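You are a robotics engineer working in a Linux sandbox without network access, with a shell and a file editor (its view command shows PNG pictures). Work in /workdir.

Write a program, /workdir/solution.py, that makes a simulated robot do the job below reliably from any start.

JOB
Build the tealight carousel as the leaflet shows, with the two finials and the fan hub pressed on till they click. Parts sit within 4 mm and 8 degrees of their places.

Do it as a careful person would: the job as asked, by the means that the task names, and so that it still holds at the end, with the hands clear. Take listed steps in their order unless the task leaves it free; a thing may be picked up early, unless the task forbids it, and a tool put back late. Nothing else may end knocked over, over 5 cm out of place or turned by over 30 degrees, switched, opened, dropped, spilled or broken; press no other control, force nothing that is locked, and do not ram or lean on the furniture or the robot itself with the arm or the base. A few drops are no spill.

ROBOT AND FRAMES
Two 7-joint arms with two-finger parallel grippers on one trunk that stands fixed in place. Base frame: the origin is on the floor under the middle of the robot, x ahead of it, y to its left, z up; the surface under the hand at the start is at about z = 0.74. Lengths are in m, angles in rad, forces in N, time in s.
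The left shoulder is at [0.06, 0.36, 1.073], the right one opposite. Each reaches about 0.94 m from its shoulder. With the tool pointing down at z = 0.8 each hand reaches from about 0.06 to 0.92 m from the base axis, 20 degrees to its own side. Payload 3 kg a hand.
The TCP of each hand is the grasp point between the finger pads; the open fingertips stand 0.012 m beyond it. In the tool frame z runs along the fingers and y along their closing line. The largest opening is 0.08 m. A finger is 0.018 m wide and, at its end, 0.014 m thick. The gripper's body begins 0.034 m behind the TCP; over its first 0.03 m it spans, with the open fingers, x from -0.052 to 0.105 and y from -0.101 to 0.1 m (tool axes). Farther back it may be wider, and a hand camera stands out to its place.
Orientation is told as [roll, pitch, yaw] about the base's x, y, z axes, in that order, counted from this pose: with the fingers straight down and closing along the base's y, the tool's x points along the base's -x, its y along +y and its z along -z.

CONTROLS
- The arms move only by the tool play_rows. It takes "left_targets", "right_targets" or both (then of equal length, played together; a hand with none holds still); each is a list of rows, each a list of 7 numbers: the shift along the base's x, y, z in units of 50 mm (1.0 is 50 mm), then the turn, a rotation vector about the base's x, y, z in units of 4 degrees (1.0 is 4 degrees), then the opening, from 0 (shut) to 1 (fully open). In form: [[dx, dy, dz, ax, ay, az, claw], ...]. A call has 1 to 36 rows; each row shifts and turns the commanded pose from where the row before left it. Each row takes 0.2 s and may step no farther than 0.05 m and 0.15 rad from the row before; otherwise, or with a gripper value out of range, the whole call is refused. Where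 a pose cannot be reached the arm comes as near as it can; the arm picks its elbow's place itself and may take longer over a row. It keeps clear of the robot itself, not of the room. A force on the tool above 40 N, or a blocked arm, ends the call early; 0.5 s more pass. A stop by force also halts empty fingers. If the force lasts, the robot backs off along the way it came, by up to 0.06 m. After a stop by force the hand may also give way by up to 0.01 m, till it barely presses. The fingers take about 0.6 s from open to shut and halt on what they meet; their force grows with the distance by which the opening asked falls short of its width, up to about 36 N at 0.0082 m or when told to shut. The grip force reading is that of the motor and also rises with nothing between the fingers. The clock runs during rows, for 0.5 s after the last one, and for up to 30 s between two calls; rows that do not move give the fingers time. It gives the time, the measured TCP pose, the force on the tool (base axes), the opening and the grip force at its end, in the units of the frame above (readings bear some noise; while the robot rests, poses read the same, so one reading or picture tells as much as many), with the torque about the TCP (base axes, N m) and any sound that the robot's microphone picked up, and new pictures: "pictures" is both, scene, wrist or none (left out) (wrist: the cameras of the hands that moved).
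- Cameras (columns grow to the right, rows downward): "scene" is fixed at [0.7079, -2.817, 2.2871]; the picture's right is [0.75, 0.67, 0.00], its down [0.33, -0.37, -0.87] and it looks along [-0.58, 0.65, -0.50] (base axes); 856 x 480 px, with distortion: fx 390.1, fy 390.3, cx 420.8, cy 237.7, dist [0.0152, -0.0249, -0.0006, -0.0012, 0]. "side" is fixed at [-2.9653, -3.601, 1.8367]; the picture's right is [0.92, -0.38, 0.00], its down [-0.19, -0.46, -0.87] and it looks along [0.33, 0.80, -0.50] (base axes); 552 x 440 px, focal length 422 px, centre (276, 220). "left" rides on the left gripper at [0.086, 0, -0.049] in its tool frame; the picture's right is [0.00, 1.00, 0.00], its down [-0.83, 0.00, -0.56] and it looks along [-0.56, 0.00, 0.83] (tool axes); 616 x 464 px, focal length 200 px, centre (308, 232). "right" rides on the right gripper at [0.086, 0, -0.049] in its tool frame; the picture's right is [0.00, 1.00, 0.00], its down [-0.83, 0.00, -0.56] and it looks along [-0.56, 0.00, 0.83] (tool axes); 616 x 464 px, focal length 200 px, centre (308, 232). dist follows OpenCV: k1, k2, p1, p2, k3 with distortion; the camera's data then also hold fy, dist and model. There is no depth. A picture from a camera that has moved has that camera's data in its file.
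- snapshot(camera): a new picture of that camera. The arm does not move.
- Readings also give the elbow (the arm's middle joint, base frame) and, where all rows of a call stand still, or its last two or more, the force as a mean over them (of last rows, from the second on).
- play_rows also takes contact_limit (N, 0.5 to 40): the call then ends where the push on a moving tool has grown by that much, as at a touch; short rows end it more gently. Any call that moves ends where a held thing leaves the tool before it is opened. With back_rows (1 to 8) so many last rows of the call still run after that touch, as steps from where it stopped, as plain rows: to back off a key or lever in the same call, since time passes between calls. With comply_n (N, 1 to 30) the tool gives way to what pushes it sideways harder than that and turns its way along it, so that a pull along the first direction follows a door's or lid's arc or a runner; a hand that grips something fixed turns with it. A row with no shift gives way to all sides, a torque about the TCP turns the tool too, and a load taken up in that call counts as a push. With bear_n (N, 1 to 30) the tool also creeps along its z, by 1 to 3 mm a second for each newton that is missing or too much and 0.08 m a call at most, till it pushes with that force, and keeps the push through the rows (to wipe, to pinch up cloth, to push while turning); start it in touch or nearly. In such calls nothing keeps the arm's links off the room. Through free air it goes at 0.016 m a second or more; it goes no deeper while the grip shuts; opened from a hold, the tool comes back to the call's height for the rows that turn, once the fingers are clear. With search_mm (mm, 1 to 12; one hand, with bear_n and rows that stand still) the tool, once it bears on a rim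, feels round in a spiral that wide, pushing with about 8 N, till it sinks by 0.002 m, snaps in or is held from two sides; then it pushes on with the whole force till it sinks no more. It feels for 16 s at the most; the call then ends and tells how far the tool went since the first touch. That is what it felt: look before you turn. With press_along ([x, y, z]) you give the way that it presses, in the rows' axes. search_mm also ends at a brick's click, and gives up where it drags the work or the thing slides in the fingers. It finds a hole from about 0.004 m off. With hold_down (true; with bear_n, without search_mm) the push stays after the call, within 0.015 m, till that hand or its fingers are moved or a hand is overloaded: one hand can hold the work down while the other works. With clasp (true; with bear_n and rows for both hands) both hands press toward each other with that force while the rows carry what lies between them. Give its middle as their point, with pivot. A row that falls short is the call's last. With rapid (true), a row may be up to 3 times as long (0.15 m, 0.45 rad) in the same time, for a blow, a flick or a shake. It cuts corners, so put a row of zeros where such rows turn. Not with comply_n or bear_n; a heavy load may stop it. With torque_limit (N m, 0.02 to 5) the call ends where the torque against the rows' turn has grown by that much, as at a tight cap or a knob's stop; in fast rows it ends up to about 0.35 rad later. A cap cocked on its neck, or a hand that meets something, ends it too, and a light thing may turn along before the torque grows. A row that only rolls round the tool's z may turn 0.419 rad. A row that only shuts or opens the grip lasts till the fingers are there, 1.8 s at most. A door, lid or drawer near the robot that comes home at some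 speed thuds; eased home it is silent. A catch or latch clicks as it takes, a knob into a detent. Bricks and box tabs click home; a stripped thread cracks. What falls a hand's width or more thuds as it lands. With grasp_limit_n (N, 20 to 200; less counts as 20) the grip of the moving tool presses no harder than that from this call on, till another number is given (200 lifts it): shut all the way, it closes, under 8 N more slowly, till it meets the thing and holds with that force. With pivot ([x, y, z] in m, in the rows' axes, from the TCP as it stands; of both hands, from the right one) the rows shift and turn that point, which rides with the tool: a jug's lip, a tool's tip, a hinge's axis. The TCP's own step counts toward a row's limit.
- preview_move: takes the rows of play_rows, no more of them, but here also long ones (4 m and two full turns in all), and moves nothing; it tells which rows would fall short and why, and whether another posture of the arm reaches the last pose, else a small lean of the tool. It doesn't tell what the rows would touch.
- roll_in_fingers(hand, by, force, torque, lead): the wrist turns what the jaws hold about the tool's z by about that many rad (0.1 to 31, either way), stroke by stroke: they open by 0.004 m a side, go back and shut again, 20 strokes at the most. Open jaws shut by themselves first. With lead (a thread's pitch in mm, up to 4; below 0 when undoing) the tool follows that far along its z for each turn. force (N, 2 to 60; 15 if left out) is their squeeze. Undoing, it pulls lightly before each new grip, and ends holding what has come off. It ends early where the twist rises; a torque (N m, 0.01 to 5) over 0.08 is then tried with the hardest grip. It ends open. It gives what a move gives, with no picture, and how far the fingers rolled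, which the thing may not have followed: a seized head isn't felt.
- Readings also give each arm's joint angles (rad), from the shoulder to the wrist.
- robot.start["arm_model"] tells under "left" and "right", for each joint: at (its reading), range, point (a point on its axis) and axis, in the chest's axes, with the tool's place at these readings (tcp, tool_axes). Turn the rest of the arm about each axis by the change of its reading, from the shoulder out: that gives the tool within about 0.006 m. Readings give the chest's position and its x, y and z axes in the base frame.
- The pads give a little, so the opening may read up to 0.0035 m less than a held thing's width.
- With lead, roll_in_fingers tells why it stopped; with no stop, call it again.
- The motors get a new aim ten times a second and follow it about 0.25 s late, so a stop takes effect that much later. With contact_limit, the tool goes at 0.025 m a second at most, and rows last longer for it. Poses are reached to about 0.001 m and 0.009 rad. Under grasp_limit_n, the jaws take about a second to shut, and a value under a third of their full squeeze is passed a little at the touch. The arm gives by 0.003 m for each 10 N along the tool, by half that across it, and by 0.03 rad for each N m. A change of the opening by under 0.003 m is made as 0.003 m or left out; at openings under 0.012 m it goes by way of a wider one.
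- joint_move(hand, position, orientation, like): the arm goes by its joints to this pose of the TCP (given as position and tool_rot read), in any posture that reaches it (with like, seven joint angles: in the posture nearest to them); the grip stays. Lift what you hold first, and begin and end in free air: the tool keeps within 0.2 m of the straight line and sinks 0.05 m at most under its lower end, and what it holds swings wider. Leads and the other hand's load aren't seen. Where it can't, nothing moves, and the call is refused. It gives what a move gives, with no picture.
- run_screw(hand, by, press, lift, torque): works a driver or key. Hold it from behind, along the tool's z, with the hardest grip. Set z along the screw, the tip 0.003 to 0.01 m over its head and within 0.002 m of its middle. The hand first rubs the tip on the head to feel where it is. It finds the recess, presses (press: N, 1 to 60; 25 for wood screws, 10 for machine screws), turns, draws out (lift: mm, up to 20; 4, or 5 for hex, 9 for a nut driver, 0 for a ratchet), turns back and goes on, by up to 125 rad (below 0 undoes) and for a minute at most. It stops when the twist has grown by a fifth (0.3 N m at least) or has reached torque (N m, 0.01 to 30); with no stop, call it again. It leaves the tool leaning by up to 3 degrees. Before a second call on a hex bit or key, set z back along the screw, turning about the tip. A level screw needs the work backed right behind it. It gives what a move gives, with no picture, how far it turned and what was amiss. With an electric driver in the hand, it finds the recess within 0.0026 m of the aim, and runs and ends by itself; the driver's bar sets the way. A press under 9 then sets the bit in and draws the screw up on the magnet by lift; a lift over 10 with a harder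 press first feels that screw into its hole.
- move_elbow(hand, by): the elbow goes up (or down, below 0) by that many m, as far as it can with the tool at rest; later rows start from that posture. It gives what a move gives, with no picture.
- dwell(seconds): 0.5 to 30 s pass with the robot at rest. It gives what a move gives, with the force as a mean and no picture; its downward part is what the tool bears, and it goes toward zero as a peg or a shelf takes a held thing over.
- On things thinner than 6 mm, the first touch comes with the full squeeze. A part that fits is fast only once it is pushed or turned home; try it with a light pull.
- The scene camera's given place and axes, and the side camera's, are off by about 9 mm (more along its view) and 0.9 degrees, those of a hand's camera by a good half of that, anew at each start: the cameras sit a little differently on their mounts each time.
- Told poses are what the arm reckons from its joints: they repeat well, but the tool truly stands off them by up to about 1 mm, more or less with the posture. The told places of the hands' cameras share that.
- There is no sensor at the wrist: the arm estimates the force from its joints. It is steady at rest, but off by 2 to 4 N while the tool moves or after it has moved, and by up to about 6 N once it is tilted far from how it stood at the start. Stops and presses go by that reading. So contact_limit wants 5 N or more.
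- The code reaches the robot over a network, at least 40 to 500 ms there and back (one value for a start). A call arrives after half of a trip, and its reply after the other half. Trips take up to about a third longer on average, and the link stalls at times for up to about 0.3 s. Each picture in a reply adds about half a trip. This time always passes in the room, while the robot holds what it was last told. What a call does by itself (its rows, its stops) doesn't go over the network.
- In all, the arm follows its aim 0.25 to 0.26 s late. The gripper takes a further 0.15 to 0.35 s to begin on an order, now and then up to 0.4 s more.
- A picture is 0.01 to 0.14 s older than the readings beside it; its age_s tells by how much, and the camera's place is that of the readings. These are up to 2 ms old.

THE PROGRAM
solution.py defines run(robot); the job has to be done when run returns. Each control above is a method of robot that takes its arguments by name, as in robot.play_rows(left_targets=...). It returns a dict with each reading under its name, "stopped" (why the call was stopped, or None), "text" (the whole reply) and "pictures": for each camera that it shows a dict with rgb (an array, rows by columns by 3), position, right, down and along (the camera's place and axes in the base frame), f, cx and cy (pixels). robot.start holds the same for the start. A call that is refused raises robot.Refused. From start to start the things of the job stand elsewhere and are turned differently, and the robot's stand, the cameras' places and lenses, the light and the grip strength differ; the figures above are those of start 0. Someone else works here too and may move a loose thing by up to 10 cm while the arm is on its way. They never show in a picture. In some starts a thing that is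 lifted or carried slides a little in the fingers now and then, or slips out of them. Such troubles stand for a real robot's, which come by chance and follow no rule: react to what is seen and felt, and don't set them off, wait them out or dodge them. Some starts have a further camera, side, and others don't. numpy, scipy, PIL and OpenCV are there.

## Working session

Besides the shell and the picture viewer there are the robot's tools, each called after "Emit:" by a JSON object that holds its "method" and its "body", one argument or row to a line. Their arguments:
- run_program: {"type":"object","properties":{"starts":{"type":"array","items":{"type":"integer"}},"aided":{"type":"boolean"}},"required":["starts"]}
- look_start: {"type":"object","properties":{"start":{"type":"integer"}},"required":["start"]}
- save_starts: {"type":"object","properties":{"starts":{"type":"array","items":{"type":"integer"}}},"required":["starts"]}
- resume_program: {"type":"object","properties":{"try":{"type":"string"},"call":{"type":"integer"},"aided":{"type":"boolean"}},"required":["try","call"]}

Start 0 reads:
time: 0.0
left_position: [0.4779, 0.2217, 1.0543]
left_tool_rot: [0.002, 0.0, 0.0]
left_ft_force: [0.0, 0.0, 0.0]
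left_ft_torque: [0.0, 0.0, 0.0]
left_width: 0.08
left_grip_force: 0.0
left_joint angles: [0.178, -0.305, 0.136, 2.443, 0.047, 1.004, 0.281]
left_elbow: [0.041, 0.352, 1.399]
right_position: [0.5533, -0.2147, 1.056]
right_tool_rot: [0.0, 0.0, 0.0]
right_ft_force: [0.0, 0.0, 0.0]
right_ft_torque: [0.0, 0.0, 0.0]
right_width: 0.08
right_grip_force: 0.0
right_joint angles: [0.195, -0.084, 0.091, 2.208, 0.009, 1.016, 0.279]
right_elbow: [0.1131, -0.3419, 1.3952]
chest position: [-0.0001, -0.0001, 1.0729]
chest axes: [[1.0, 0.0004, 0.0], [-0.0004, 1.0, 0.0], [0.0, 0.0, 1.0]]
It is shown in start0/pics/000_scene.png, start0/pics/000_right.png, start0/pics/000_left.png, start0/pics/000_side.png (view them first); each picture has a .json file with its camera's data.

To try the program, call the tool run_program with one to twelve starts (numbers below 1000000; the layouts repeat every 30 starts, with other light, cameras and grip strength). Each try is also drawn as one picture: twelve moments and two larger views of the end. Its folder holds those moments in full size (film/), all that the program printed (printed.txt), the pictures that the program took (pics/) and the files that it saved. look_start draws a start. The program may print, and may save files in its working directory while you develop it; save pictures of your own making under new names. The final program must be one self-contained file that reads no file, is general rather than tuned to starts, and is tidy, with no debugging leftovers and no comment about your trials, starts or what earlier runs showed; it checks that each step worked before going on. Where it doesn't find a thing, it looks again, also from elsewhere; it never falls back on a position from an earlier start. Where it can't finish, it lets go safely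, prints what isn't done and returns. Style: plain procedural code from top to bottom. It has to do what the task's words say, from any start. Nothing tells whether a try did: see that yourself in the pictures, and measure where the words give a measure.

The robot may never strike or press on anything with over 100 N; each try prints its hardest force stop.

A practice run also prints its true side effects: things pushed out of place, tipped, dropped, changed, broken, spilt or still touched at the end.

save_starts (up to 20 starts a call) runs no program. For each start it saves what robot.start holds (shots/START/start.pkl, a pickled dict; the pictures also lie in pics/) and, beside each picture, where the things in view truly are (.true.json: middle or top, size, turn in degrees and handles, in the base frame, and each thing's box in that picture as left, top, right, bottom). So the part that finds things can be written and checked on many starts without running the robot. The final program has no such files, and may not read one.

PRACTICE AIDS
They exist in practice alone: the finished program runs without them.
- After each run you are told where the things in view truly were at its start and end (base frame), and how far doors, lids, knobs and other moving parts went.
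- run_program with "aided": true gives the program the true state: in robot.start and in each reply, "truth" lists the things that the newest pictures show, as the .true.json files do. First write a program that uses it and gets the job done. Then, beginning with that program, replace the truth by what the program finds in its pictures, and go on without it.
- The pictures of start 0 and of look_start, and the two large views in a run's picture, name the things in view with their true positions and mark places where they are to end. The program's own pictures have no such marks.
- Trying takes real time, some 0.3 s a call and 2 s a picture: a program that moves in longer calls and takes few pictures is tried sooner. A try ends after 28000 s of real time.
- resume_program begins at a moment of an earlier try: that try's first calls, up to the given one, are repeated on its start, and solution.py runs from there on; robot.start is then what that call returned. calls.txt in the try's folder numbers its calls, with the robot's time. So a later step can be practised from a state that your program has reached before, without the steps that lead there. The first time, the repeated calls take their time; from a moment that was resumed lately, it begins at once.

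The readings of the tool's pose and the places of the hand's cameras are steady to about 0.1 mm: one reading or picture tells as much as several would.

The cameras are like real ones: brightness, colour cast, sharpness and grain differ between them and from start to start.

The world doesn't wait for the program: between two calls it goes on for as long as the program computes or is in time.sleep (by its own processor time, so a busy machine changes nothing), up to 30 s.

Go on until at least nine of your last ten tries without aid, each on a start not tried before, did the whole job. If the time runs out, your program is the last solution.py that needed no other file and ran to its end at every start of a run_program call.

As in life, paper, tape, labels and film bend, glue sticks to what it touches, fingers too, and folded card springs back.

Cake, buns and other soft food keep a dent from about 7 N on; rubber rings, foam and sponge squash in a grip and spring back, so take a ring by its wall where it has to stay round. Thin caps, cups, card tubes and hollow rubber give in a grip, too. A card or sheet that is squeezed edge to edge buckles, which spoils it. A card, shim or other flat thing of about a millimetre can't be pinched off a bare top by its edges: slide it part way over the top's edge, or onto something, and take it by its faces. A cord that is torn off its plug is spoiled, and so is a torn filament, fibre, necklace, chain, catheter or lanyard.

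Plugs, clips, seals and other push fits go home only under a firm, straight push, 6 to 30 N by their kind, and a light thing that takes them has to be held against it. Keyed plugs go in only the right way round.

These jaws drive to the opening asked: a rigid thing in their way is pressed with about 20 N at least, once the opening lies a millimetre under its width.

```bash
cd /workdir; ls -laR . | head -60; for f in start0/pics/*.json; do echo $f; cat $f; echo; done; nproc; free -g; python3 -V
```

```text
.:
total 16
drwxr-xr-x  4 agent agent 4096 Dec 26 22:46 .
drwxr-xr-x 22 root  root  4096 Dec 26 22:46 ..
drwxr-xr-x  2 agent agent 4096 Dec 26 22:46 pics
drwxr-xr-x  3 agent agent 4096 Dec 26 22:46 start0

./pics:
total 8
drwxr-xr-x 2 agent agent 4096 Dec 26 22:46 .
drwxr-xr-x 4 agent agent 4096 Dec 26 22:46 ..

./start0:
total 12
drwxr-xr-x 3 agent agent 4096 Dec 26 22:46 .
drwxr-xr-x 4 agent agent 4096 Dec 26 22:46 ..
drwxr-xr-x 2 agent agent 4096 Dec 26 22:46 pics

./start0/pics:
total 1756
drwxr-xr-x 2 agent agent   4096 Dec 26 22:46 .
drwxr-xr-x 3 agent agent   4096 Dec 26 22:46 ..
-rw-r--r-- 1 agent agent    196 Jan  1  1970 000_left.json
-rw-r--r-- 1 agent agent 377240 Jan  1  1970 000_left.png
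-rw-r--r-- 1 agent agent    196 Jan  1  1970 000_right.json
-rw-r--r-- 1 agent agent 369493 Jan  1  1970 000_right.png
-rw-r--r-- 1 agent agent    276 Jan  1  1970 000_scene.json
-rw-r--r-- 1 agent agent 632111 Jan  1  1970 000_scene.png
-rw-r--r-- 1 agent agent    193 Jan  1  1970 000_side.json
-rw-r--r-- 1 agent agent 381513 Jan  1  1970 000_side.png
start0/pics/000_left.json
{"position": [0.3918, 0.2225, 1.1043], "right": [-0.0008, 1.0, 0.0013], "down": [0.8276, -0.0001, 0.5614], "along": [0.5614, 0.0015, -0.8276], "f": 200.3, "cx": 308.0, "cy": 232.0, "age_s": 0.039}
start0/pics/000_right.json
{"position": [0.4676, -0.2153, 1.1046], "right": [-0.0017, 1.0, 0.0004], "down": [0.8268, 0.0012, 0.5625], "along": [0.5625, 0.0013, -0.8268], "f": 200.3, "cx": 308.0, "cy": 232.0, "age_s": 0.037}
start0/pics/000_scene.json
{"position": [0.7079, -2.817, 2.2871], "right": [0.7462, 0.6658, 0.0], "down": [0.3335, -0.3738, -0.8655], "along": [-0.5762, 0.6458, -0.501], "f": 390.1, "cx": 420.8, "cy": 237.7, "fy": 390.3, "dist": [0.0152, -0.0249, -0.0006, -0.0012, 0], "model": "radial", "age_s": 0.053}
start0/pics/000_side.json
{"position": [-2.9653, -3.601, 1.8367], "right": [0.9245, -0.3811, 0.0], "down": [-0.1905, -0.4623, -0.866], "along": [0.33, 0.8007, -0.5], "f": 421.6, "cx": 276.0, "cy": 220.0, "age_s": 0.083}
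2
               total        used        free      shared  buff/cache   available
Mem:               3           0           3           0           0           3
Swap:              0           0           0
Python 3.13.15
```

View /workdir/start0/pics/000_scene.png

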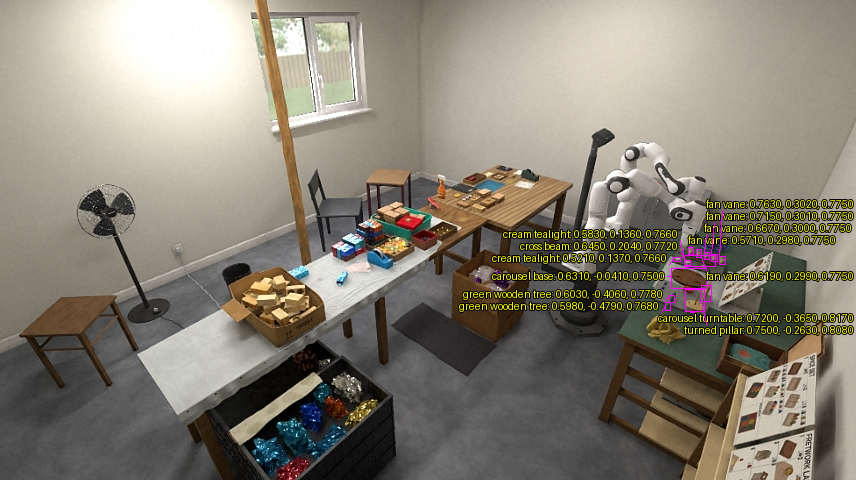

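View /workdir/start0/pics/000_right.png

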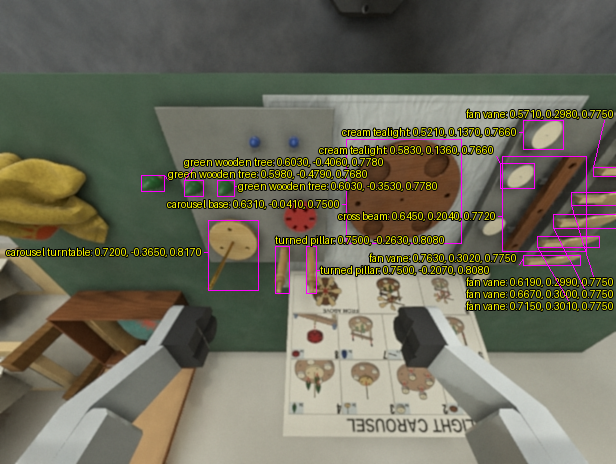

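View /workdir/start0/pics/000_left.png

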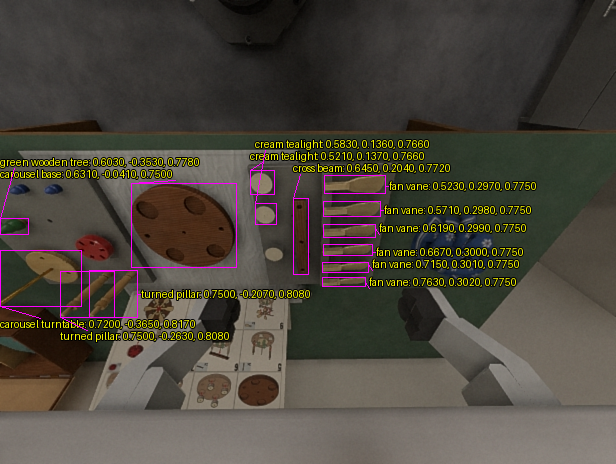

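View /workdir/start0/pics/000_side.png

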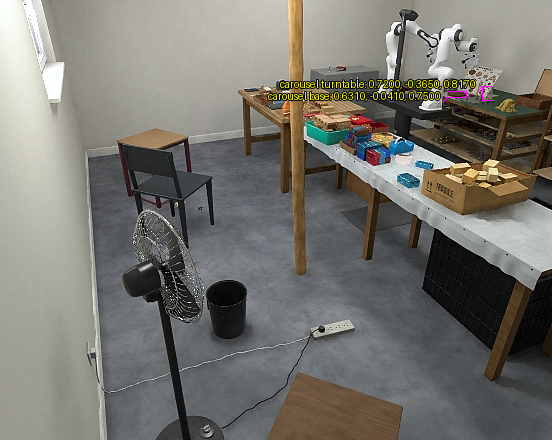

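Emit:
{"method": "save_starts", "body": {
  "starts": [0,1,2,3,4,5,6,7,8,9,10,11]
}}

```text
shots/0: start.pkl, pics/000_scene.true.json, pics/000_right.true.json, pics/000_left.true.json, pics/000_side.true.json
shots/1: start.pkl, pics/000_scene.true.json, pics/000_right.true.json, pics/000_left.true.json, pics/000_side.true.json
shots/2: start.pkl, pics/000_scene.true.json, pics/000_right.true.json, pics/000_left.true.json, pics/000_side.true.json
shots/3: start.pkl, pics/000_scene.true.json, pics/000_right.true.json, pics/000_left.true.json, pics/000_side.true.json
shots/4: start.pkl, pics/000_scene.true.json, pics/000_right.true.json, pics/000_left.true.json, pics/000_side.true.json
shots/5: start.pkl, pics/000_scene.true.json, pics/000_right.true.json, pics/000_left.true.json, pics/000_side.true.json
shots/6: start.pkl, pics/000_scene.true.json, pics/000_right.true.json, pics/000_left.true.json, pics/000_side.true.json
shots/7: start.pkl, pics/000_scene.true.json, pics/000_right.true.json, pics/000_left.true.json, pics/000_side.true.json
shots/8: start.pkl, pics/000_scene.true.json, pics/000_right.true.json, pics/000_left.true.json, pics/000_side.true.json
shots/9: start.pkl, pics/000_scene.true.json, pics/000_right.true.json, pics/000_left.true.json, pics/000_side.true.json
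shots/10: start.pkl, pics/000_scene.true.json, pics/000_right.true.json, pics/000_left.true.json, pics/000_side.true.json
shots/11: start.pkl, pics/000_scene.true.json, pics/000_right.true.json, pics/000_left.true.json, pics/000_side.true.json
```

```bash
cd /workdir; ls -R shots/0; cat shots/0/pics/000_right.true.json; echo; cat shots/0/pics/000_left.true.json; python3 -c "
import pickle
s=pickle.load(open('shots/0/start.pkl','rb'))
for k,v in s.items():
    if k=='pictures':
        for c,p in v.items(): print(c,{a:(b if a!='rgb' else b.shape) for a,b in p.items()})
    else: print(k,repr(v))
"
```

```text
shots/0:
pics
start.pkl

shots/0/pics:
000_left.json
000_left.png
000_left.true.json
000_right.json
000_right.png
000_right.true.json
000_scene.json
000_scene.png
000_scene.true.json
000_side.json
000_side.png
000_side.true.json
{"time_s": 0.0, "things": [{"name": "carousel base", "centre": [0.631, -0.041, 0.75], "size": [0.2, 0.2, 0.02], "yaw": -84.0, "tilt": 0, "foot_top_z": [0.74, 0.76], "box": [346, 139, 461, 243]}, {"name": "carousel turntable", "centre": [0.72, -0.365, 0.817], "size": [0.096, 0.096, 0.146], "yaw": -90.0, "tilt": 0, "foot_top_z": [0.744, 0.89], "box": [208, 220, 258, 290]}, {"name": "green wooden tree", "centre": [0.598, -0.479, 0.768], "size": [0.024, 0.024, 0.056], "yaw": 2.0, "tilt": 0, "foot_top_z": [0.74, 0.796], "box": [141, 175, 164, 191]}, {"name": "green wooden tree", "centre": [0.603, -0.353, 0.778], "size": [0.024, 0.024, 0.056], "yaw": -90.0, "tilt": 0, "foot_top_z": [0.75, 0.806], "box": [217, 180, 234, 196]}, {"name": "green wooden tree", "centre": [0.603, -0.406, 0.778], "size": [0.024, 0.024, 0.056], "yaw": -90.0, "tilt": 0, "foot_top_z": [0.75, 0.806], "box": [184, 180, 203, 196]}, {"name": "turned pillar", "centre": [0.75, -0.207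, 0.808], "size": [0.018, 0.017, 0.129], "yaw": -90.0, "tilt": 0, "foot_top_z": [0.744, 0.873], "box": [306, 246, 316, 293]}, {"name": "turned pillar", "centre": [0.75, -0.263, 0.808], "size": [0.018, 0.017, 0.129], "yaw": -90.0, "tilt": 0, "foot_top_z": [0.744, 0.873], "box": [275, 246, 289, 293]}, {"name": "cross beam", "centre": [0.645, 0.204, 0.772], "size": [0.186, 0.024, 0.012], "yaw": 1.0, "tilt": 0, "foot_top_z": [0.766, 0.778], "box": [502, 156, 586, 251]}, {"name": "fan vane", "centre": [0.523, 0.297, 0.775], "size": [0.103, 0.039, 0.027], "yaw": 91.0, "tilt": 3, "foot_top_z": [0.758, 0.791]}, {"name": "fan vane", "centre": [0.571, 0.298, 0.775], "size": [0.103, 0.039, 0.027], "yaw": 91.0, "tilt": 3, "foot_top_z": [0.758, 0.791], "box": [593, 167, 616, 176]}, {"name": "fan vane", "centre": [0.619, 0.299, 0.775], "size": [0.103, 0.039, 0.027], "yaw": 91.0, "tilt": 3, "foot_top_z": [0.758, 0.791], "box": [571, 192, 616, 205]}, {"name": "fan vane", "centre": [0.667, 0.3, 0.775], "size": [0.103, 0.039, 0.027], "yaw": 91.0, "tilt": 3, "foot_top_z": [0.758, 0.791], "box": [553, 214, 616, 228]}, {"name": "fan vane", "centre": [0.715, 0.301, 0.775], "size": [0.103, 0.039, 0.027], "yaw": 91.0, "tilt": 3, "foot_top_z": [0.758, 0.791], "box": [537, 236, 599, 247]}, {"name": "fan vane", "centre": [0.763, 0.302, 0.775], "size": [0.103, 0.039, 0.027], "yaw": 91.0, "tilt": 3, "foot_top_z": [0.758, 0.791], "box": [523, 255, 580, 265]}, {"name": "cream tealight", "centre": [0.521, 0.137, 0.766], "size": [0.038, 0.038, 0.016], "yaw": -14.0, "tilt": 0, "foot_top_z": [0.758, 0.774], "box": [523, 120, 563, 149]}, {"name": "cream tealight", "centre": [0.583, 0.136, 0.766], "size": [0.038, 0.038, 0.016], "yaw": 160.0, "tilt": 0, "foot_top_z": [0.758, 0.774], "box": [500, 163, 534, 188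]}]}
{"time_s": 0.0, "things": [{"name": "carousel base", "centre": [0.631, -0.041, 0.75], "size": [0.2, 0.2, 0.02], "yaw": -84.0, "tilt": 0, "foot_top_z": [0.74, 0.76], "box": [131, 183, 236, 267]}, {"name": "carousel turntable", "centre": [0.72, -0.365, 0.817], "size": [0.096, 0.096, 0.146], "yaw": -90.0, "tilt": 0, "foot_top_z": [0.744, 0.89], "box": [0, 250, 81, 306]}, {"name": "green wooden tree", "centre": [0.598, -0.479, 0.768], "size": [0.024, 0.024, 0.056], "yaw": 2.0, "tilt": 0, "foot_top_z": [0.74, 0.796]}, {"name": "green wooden tree", "centre": [0.603, -0.353, 0.778], "size": [0.024, 0.024, 0.056], "yaw": -90.0, "tilt": 0, "foot_top_z": [0.75, 0.806], "box": [0, 218, 28, 234]}, {"name": "green wooden tree", "centre": [0.603, -0.406, 0.778], "size": [0.024, 0.024, 0.056], "yaw": -90.0, "tilt": 0, "foot_top_z": [0.75, 0.806]}, {"name": "turned pillar", "centre": [0.75, -0.207, 0.808], "size": [0.018, 0.017, 0.129], "yaw": -90.0, "tilt": 0, "foot_top_z": [0.744, 0.873], "box": [89, 270, 137, 317]}, {"name": "turned pillar", "centre": [0.75, -0.263, 0.808], "size": [0.018, 0.017, 0.129], "yaw": -90.0, "tilt": 0, "foot_top_z": [0.744, 0.873], "box": [60, 271, 114, 317]}, {"name": "cross beam", "centre": [0.645, 0.204, 0.772], "size": [0.186, 0.024, 0.012], "yaw": 1.0, "tilt": 0, "foot_top_z": [0.766, 0.778], "box": [293, 198, 308, 274]}, {"name": "fan vane", "centre": [0.523, 0.297, 0.775], "size": [0.103, 0.039, 0.027], "yaw": 91.0, "tilt": 3, "foot_top_z": [0.758, 0.791], "box": [324, 175, 385, 193]}, {"name": "fan vane", "centre": [0.571, 0.298, 0.775], "size": [0.103, 0.039, 0.027], "yaw": 91.0, "tilt": 3, "foot_top_z": [0.758, 0.791], "box": [323, 201, 380, 216]}, {"name": "fan vane", "centre": [0.619, 0.299, 0.775], "size": [0.103, 0.039, 0.027], "yaw": 91.0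, "tilt": 3, "foot_top_z": [0.758, 0.791], "box": [323, 224, 375, 237]}, {"name": "fan vane", "centre": [0.667, 0.3, 0.775], "size": [0.103, 0.039, 0.027], "yaw": 91.0, "tilt": 3, "foot_top_z": [0.758, 0.791], "box": [323, 244, 372, 255]}, {"name": "fan vane", "centre": [0.715, 0.301, 0.775], "size": [0.103, 0.039, 0.027], "yaw": 91.0, "tilt": 3, "foot_top_z": [0.758, 0.791], "box": [322, 262, 368, 272]}, {"name": "fan vane", "centre": [0.763, 0.302, 0.775], "size": [0.103, 0.039, 0.027], "yaw": 91.0, "tilt": 3, "foot_top_z": [0.758, 0.791], "box": [322, 277, 365, 286]}, {"name": "cream tealight", "centre": [0.521, 0.137, 0.766], "size": [0.038, 0.038, 0.016], "yaw": -14.0, "tilt": 0, "foot_top_z": [0.758, 0.774], "box": [250, 170, 274, 194]}, {"name": "cream tealight", "centre": [0.583, 0.136, 0.766], "size": [0.038, 0.038, 0.016], "yaw": 160.0, "tilt": 0, "foot_top_z": [0.758, 0.774], "box": [255, 203, 276, 224]}]}stopped None
text 'time: 0.0\nleft_position: [0.4779, 0.2217, 1.0543]\nleft_tool_rot: [0.002, 0.0, 0.0]\nleft_ft_force: [0.0, 0.0, 0.0]\nleft_ft_torque: [0.0, 0.0, 0.0]\nleft_width: 0.08\nleft_grip_force: 0.0\nleft_joint angles: [0.178, -0.305, 0.136, 2.443, 0.047, 1.004, 0.281]\nleft_elbow: [0.041, 0.352, 1.399]\nright_position: [0.5533, -0.2147, 1.056]\nright_tool_rot: [0.0, 0.0, 0.0]\nright_ft_force: [0.0, 0.0, 0.0]\nright_ft_torque: [0.0, 0.0, 0.0]\nright_width: 0.08\nright_grip_force: 0.0\nright_joint angles: [0.195, -0.084, 0.091, 2.208, 0.009, 1.016, 0.279]\nright_elbow: [0.1131, -0.3419, 1.3952]\nchest position: [-0.0001, -0.0001, 1.0729]\nchest axes: [[1.0, 0.0004, 0.0], [-0.0004, 1.0, 0.0], [0.0, 0.0, 1.0]]'
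time 0.0
left_position [0.4779, 0.2217, 1.0543]
left_tool_rot [0.002, 0.0, 0.0]
left_ft_force [0.0, 0.0, 0.0]
left_ft_torque [0.0, 0.0, 0.0]
left_width 0.08
left_grip_force 0.0
left_joint angles [0.178, -0.305, 0.136, 2.443, 0.047, 1.004, 0.281]
left_elbow [0.041, 0.352, 1.399]
right_position [0.5533, -0.2147, 1.056]
right_tool_rot [0.0, 0.0, 0.0]
right_ft_force [0.0, 0.0, 0.0]
right_ft_torque [0.0, 0.0, 0.0]
right_width 0.08
right_grip_force 0.0
right_joint angles [0.195, -0.084, 0.091, 2.208, 0.009, 1.016, 0.279]
right_elbow [0.1131, -0.3419, 1.3952]
chest position [-0.0001, -0.0001, 1.0729]
chest axes [[1.0, 0.0004, 0.0], [-0.0004, 1.0, 0.0], [0.0, 0.0, 1.0]]
scene {'position': array([ 0.7079, -2.817 ,  2.2871]), 'right': array([0.7462, 0.6658, 0.    ]), 'down': array([ 0.3335, -0.3738, -0.8655]), 'along': array([-0.5762,  0.6458, -0.501 ]), 'f': 390.1, 'cx': 420.8, 'cy': 237.7, 'fy': 390.3, 'dist': array([ 0.0152, -0.0249, -0.0006, -0.0012,  0.    ]), 'model': 'radial', 'age_s': 0.053, 'rgb': (480, 856, 3)}
right {'position': array([ 0.4676, -0.2153,  1.1046]), 'right': array([-1.7e-03,  1.0e+00,  4.0e-04]), 'down': array([0.8268, 0.0012, 0.5625]), 'along': array([ 0.5625,  0.0013, -0.8268]), 'f': 200.3, 'cx': 308.0, 'cy': 232.0, 'age_s': 0.037, 'rgb': (464, 616, 3)}
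left {'position': array([0.3918, 0.2225, 1.1043]), 'right': array([-8.0e-04,  1.0e+00,  1.3e-03]), 'down': array([ 8.276e-01, -1.000e-04,  5.614e-01]), 'along': array([ 0.5614,  0.0015, -0.8276]), 'f': 200.3, 'cx': 308.0, 'cy': 232.0, 'age_s': 0.039, 'rgb': (464, 616, 3)}
side {'position': array([-2.9653, -3.601 ,  1.8367]), 'right': array([ 0.9245, -0.3811,  0.    ]), 'down': array([-0.1905, -0.4623, -0.866 ]), 'along': array([ 0.33  ,  0.8007, -0.5   ]), 'f': 421.6, 'cx': 276.0, 'cy': 220.0, 'age_s': 0.083, 'rgb': (440, 552, 3)}
arm_model {'left': {'at': [0.1775, -0.30508, 0.13666, 2.44276, 0.04765, 1.00304, 0.28117], 'range': [[-2.86234, 2.86234], [-1.72788, 1.72788], [-2.86234, 2.86234], [0.10472, 3.03687], [-2.86234, 2.86234], [-0.57596, 3.12414], [-3.64774, 2.07694]], 'point': [[0.06, 0.36, 0.0], [0.06, 0.36, 0.0], [-0.0335, 0.3768, 0.3014], [0.0413, 0.3519, 0.326], [0.3936, 0.2458, 0.1885], [0.3936, 0.2458, 0.1885], [0.478, 0.2214, 0.0814]], 'axis': [[0.0, 0.0, -1.0], [0.1765, 0.9843, 0.0], [0.2957, -0.053, -0.9538], [0.3028, 0.9522, 0.041], [-0.8093, 0.2342, 0.5387], [0.2785, 0.9604, 0.0008], [0.0008, -0.0011, 1.0]], 'slides': [False, False, False, False, False, False, False], 'tcp': [0.4779, 0.2215, -0.0186], 'tool_axes': [[-1.0, 0.0011, 0.0008], [0.0011, 1.0, 0.0011], [-0.0008, 0.0011, -1.0]]}, 'right': {'at': [0.19495, -0.08325, 0.08988, 2.20784, 0.0089, 1.01613, 0.27978], 'range': [[-2.86234, 2.86234], [-1.72788, 1.72788], [-2.86234, 2.86234], [0.10472, 3.03687], [-2.86234, 2.86234], [-0.57596, 3.12414], [-3.64774, 2.07694]], 'point': [[0.06, -0.36, 0.0], [0.06, -0.36, 0.0], [0.0342, -0.3651, 0.3149], [0.1131, -0.342, 0.3217], [0.4685, -0.239, 0.1899], [0.4685, -0.239, 0.1899], [0.5531, -0.2147, 0.0829]], 'axis': [[0.0, 0.0, 1.0], [-0.1938, 0.981, 0.0], [-0.0816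, -0.0161, 0.9965], [-0.2808, 0.9597, -0.0075], [0.8173, 0.235, -0.5261], [-0.2763, 0.9611, 0.0], [0.0005, 0.0002, -1.0]], 'slides': [False, False, False, False, False, False, False], 'tcp': [0.5531, -0.2147, -0.0171], 'tool_axes': [[-1.0, -0.0002, -0.0005], [-0.0002, 1.0, 0.0002], [0.0005, 0.0002, -1.0]]}}
```

```bash
cd /workdir; mkdir -p v; cat > mont.py <<'E'
import sys,cv2,numpy as np
def mont(files,out,cols=2,scale=1.0,crop=None):
    ims=[]
    for f in files:
        im=cv2.imread(f) if isinstance(f,str) else f
        if crop: im=im[crop[1]:crop[3],crop[0]:crop[2]]
        im=cv2.resize(im,None,fx=scale,fy=scale,interpolation=cv2.INTER_CUBIC)
        ims.append(im)
    h=max(i.shape[0] for i in ims);w=max(i.shape[1] for i in ims)
    rows=(len(ims)+cols-1)//cols
    M=np.zeros((rows*h,cols*w,3),np.uint8)
    for k,i in enumerate(ims):
        M[k//cols*h:k//cols*h+i.shape[0],k%cols*w:k%cols*w+i.shape[1]]=i
    cv2.imwrite(out,M)
E
python3 -c "
from mont import *
mont([f'shots/{s}/pics/000_{c}.png' for s in (1,2,3,4) for c in ('right','left')],'v/a.png',2,1.2,(0,50,616,400))
mont([f'shots/{s}/pics/000_{c}.png' for s in (5,6,7,8) for c in ('right','left')],'v/b.png',2,1.2,(0,50,616,400))
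im=cv2.imread('shots/0/pics/000_right.png')[250:450,270:510]
cv2.imwrite('v/c.png',cv2.resize(im[::-1,::-1],None,fx=5,fy=5,interpolation=cv2.INTER_CUBIC))
"
```

```text
(no output)
```

View /workdir/v/a.png

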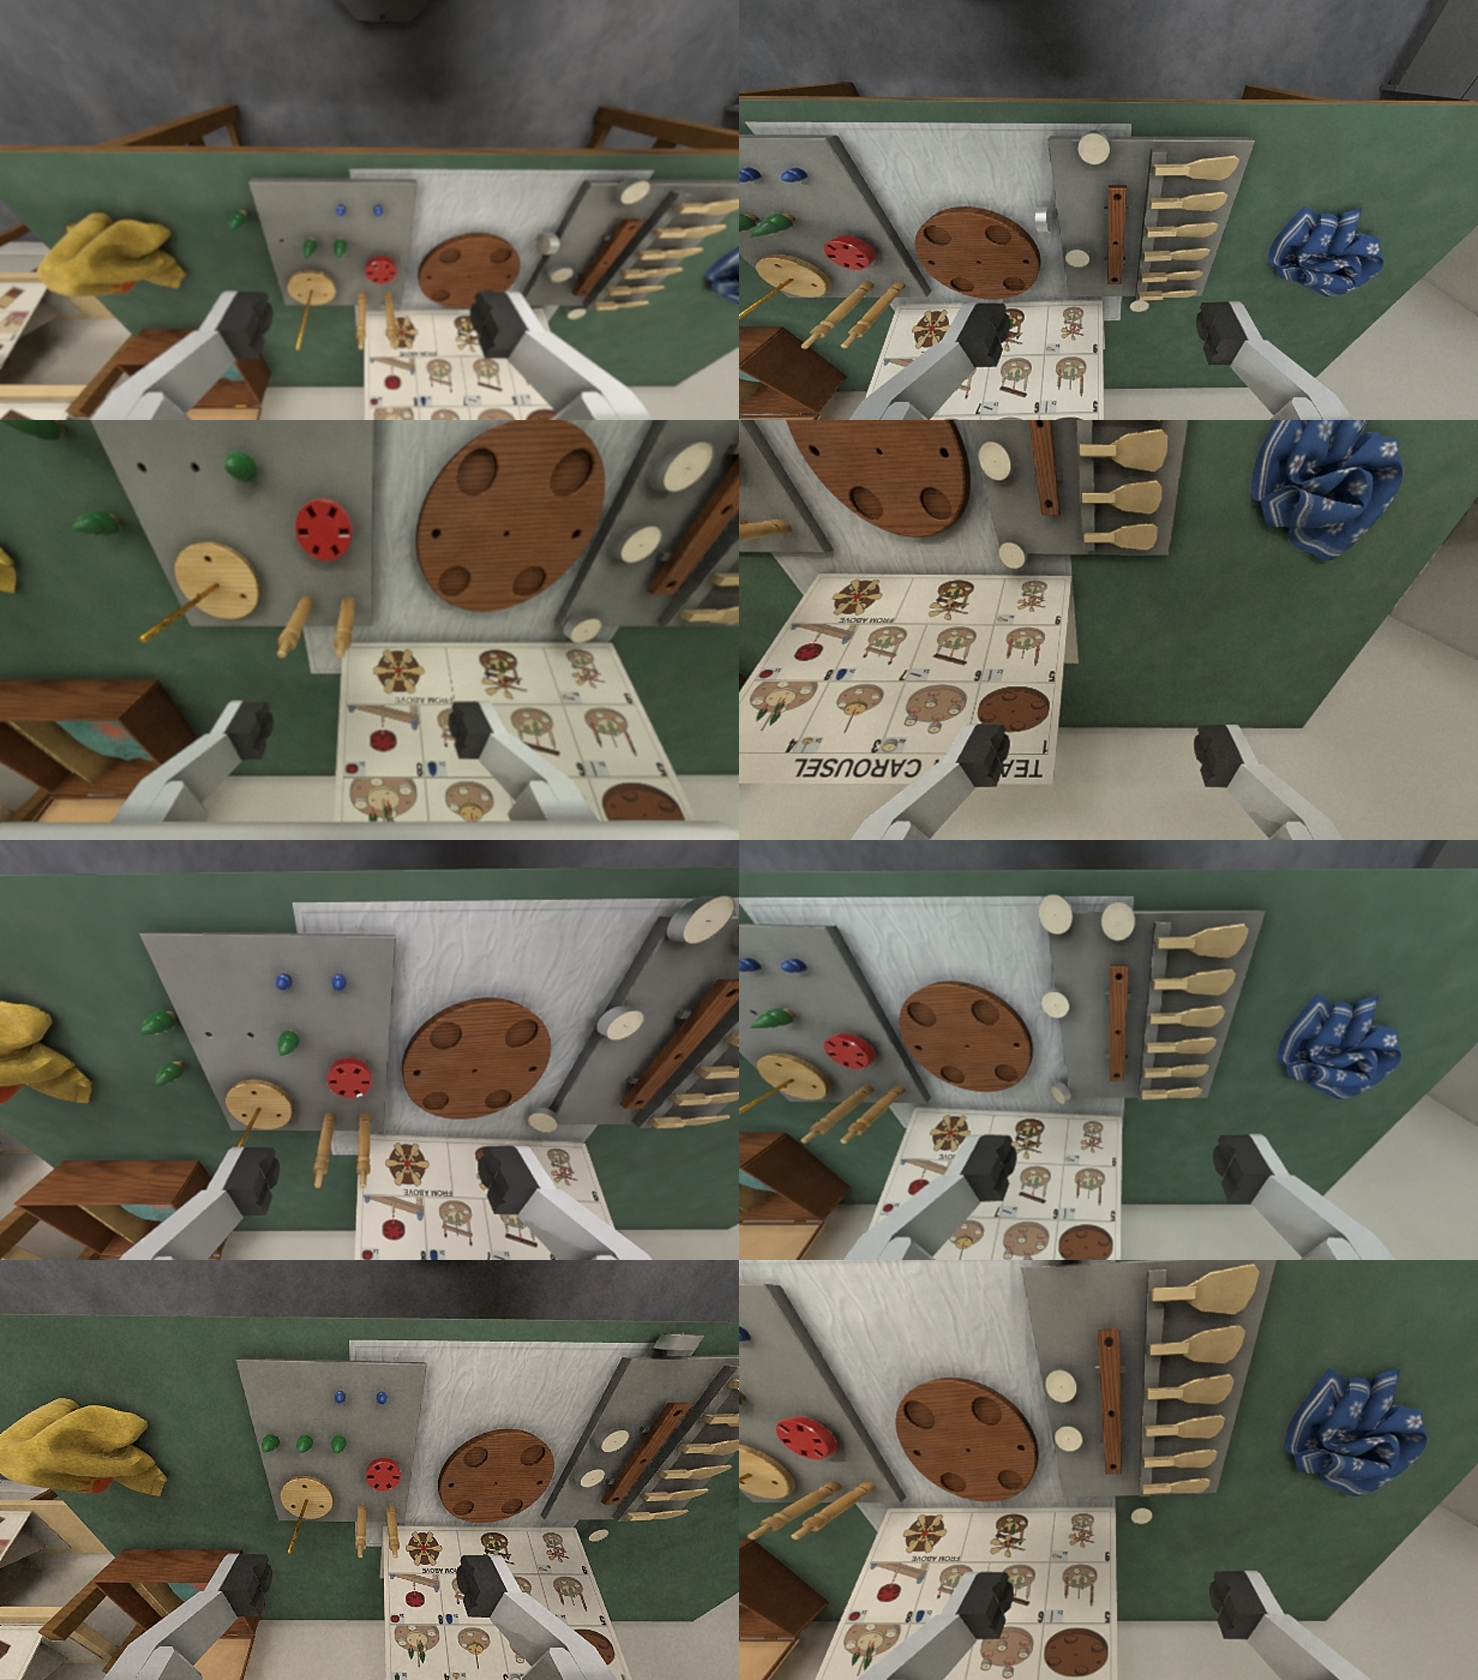

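View /workdir/v/c.png

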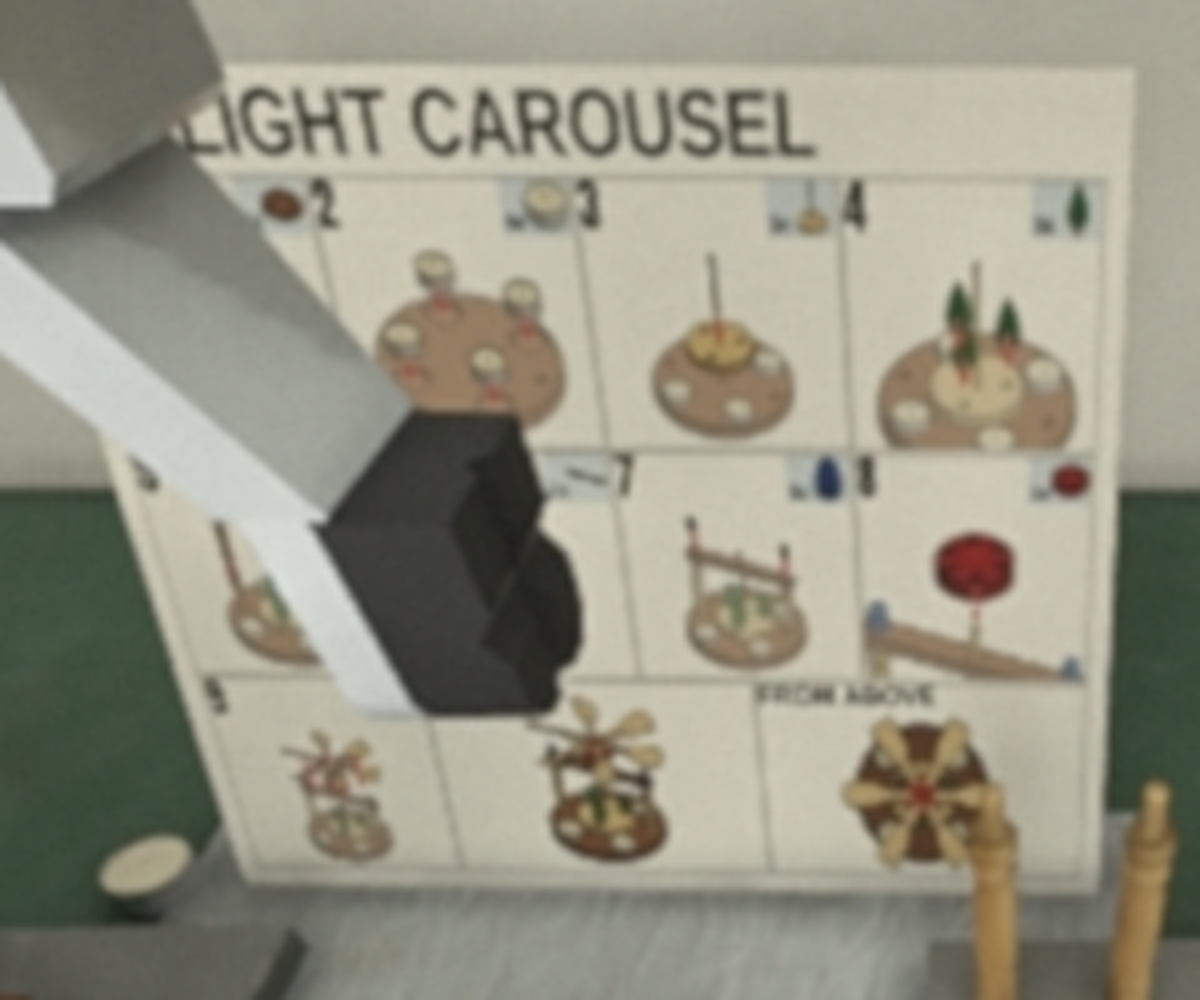

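Emit:
{"method": "save_starts", "body": {
  "starts": [12,13,14,15,16,17,18,19,20,21,22,23,24,25,26,27,28,29]
}}

```text
shots/12: start.pkl, pics/000_scene.true.json, pics/000_right.true.json, pics/000_left.true.json, pics/000_side.true.json
shots/13: start.pkl, pics/000_scene.true.json, pics/000_right.true.json, pics/000_left.true.json, pics/000_side.true.json
shots/14: start.pkl, pics/000_scene.true.json, pics/000_right.true.json, pics/000_left.true.json, pics/000_side.true.json
shots/15: start.pkl, pics/000_scene.true.json, pics/000_right.true.json, pics/000_left.true.json, pics/000_side.true.json
shots/16: start.pkl, pics/000_scene.true.json, pics/000_right.true.json, pics/000_left.true.json, pics/000_side.true.json
shots/17: start.pkl, pics/000_scene.true.json, pics/000_right.true.json, pics/000_left.true.json, pics/000_side.true.json
shots/18: start.pkl, pics/000_scene.true.json, pics/000_right.true.json, pics/000_left.true.json, pics/000_side.true.json
shots/19: start.pkl, pics/000_scene.true.json, pics/000_right.true.json, pics/000_left.true.json, pics/000_side.true.json
shots/20: start.pkl, pics/000_scene.true.json, pics/000_right.true.json, pics/000_left.true.json, pics/000_side.true.json
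shots/21: start.pkl, pics/000_scene.true.json, pics/000_right.true.json, pics/000_left.true.json, pics/000_side.true.json
shots/22: start.pkl, pics/000_scene.true.json, pics/000_right.true.json, pics/000_left.true.json, pics/000_side.true.json
shots/23: start.pkl, pics/000_scene.true.json, pics/000_right.true.json, pics/000_left.true.json, pics/000_side.true.json
shots/24: start.pkl, pics/000_scene.true.json, pics/000_right.true.json, pics/000_left.true.json, pics/000_side.true.json
shots/25: start.pkl, pics/000_scene.true.json, pics/000_right.true.json, pics/000_left.true.json, pics/000_side.true.json
shots/26: start.pkl, pics/000_scene.true.json, pics/000_right.true.json, pics/000_left.true.json, pics/000_side.true.json
shots/27: start.pkl, pics/000_scene.true.json, pics/000_right.true.json, pics/000_left.true.json, pics/000_side.true.json
shots/28: start.pkl, pics/000_scene.true.json, pics/000_right.true.json, pics/000_left.true.json, pics/000_side.true.json
shots/29: start.pkl, pics/000_scene.true.json, pics/000_right.true.json, pics/000_left.true.json, pics/000_side.true.json
```

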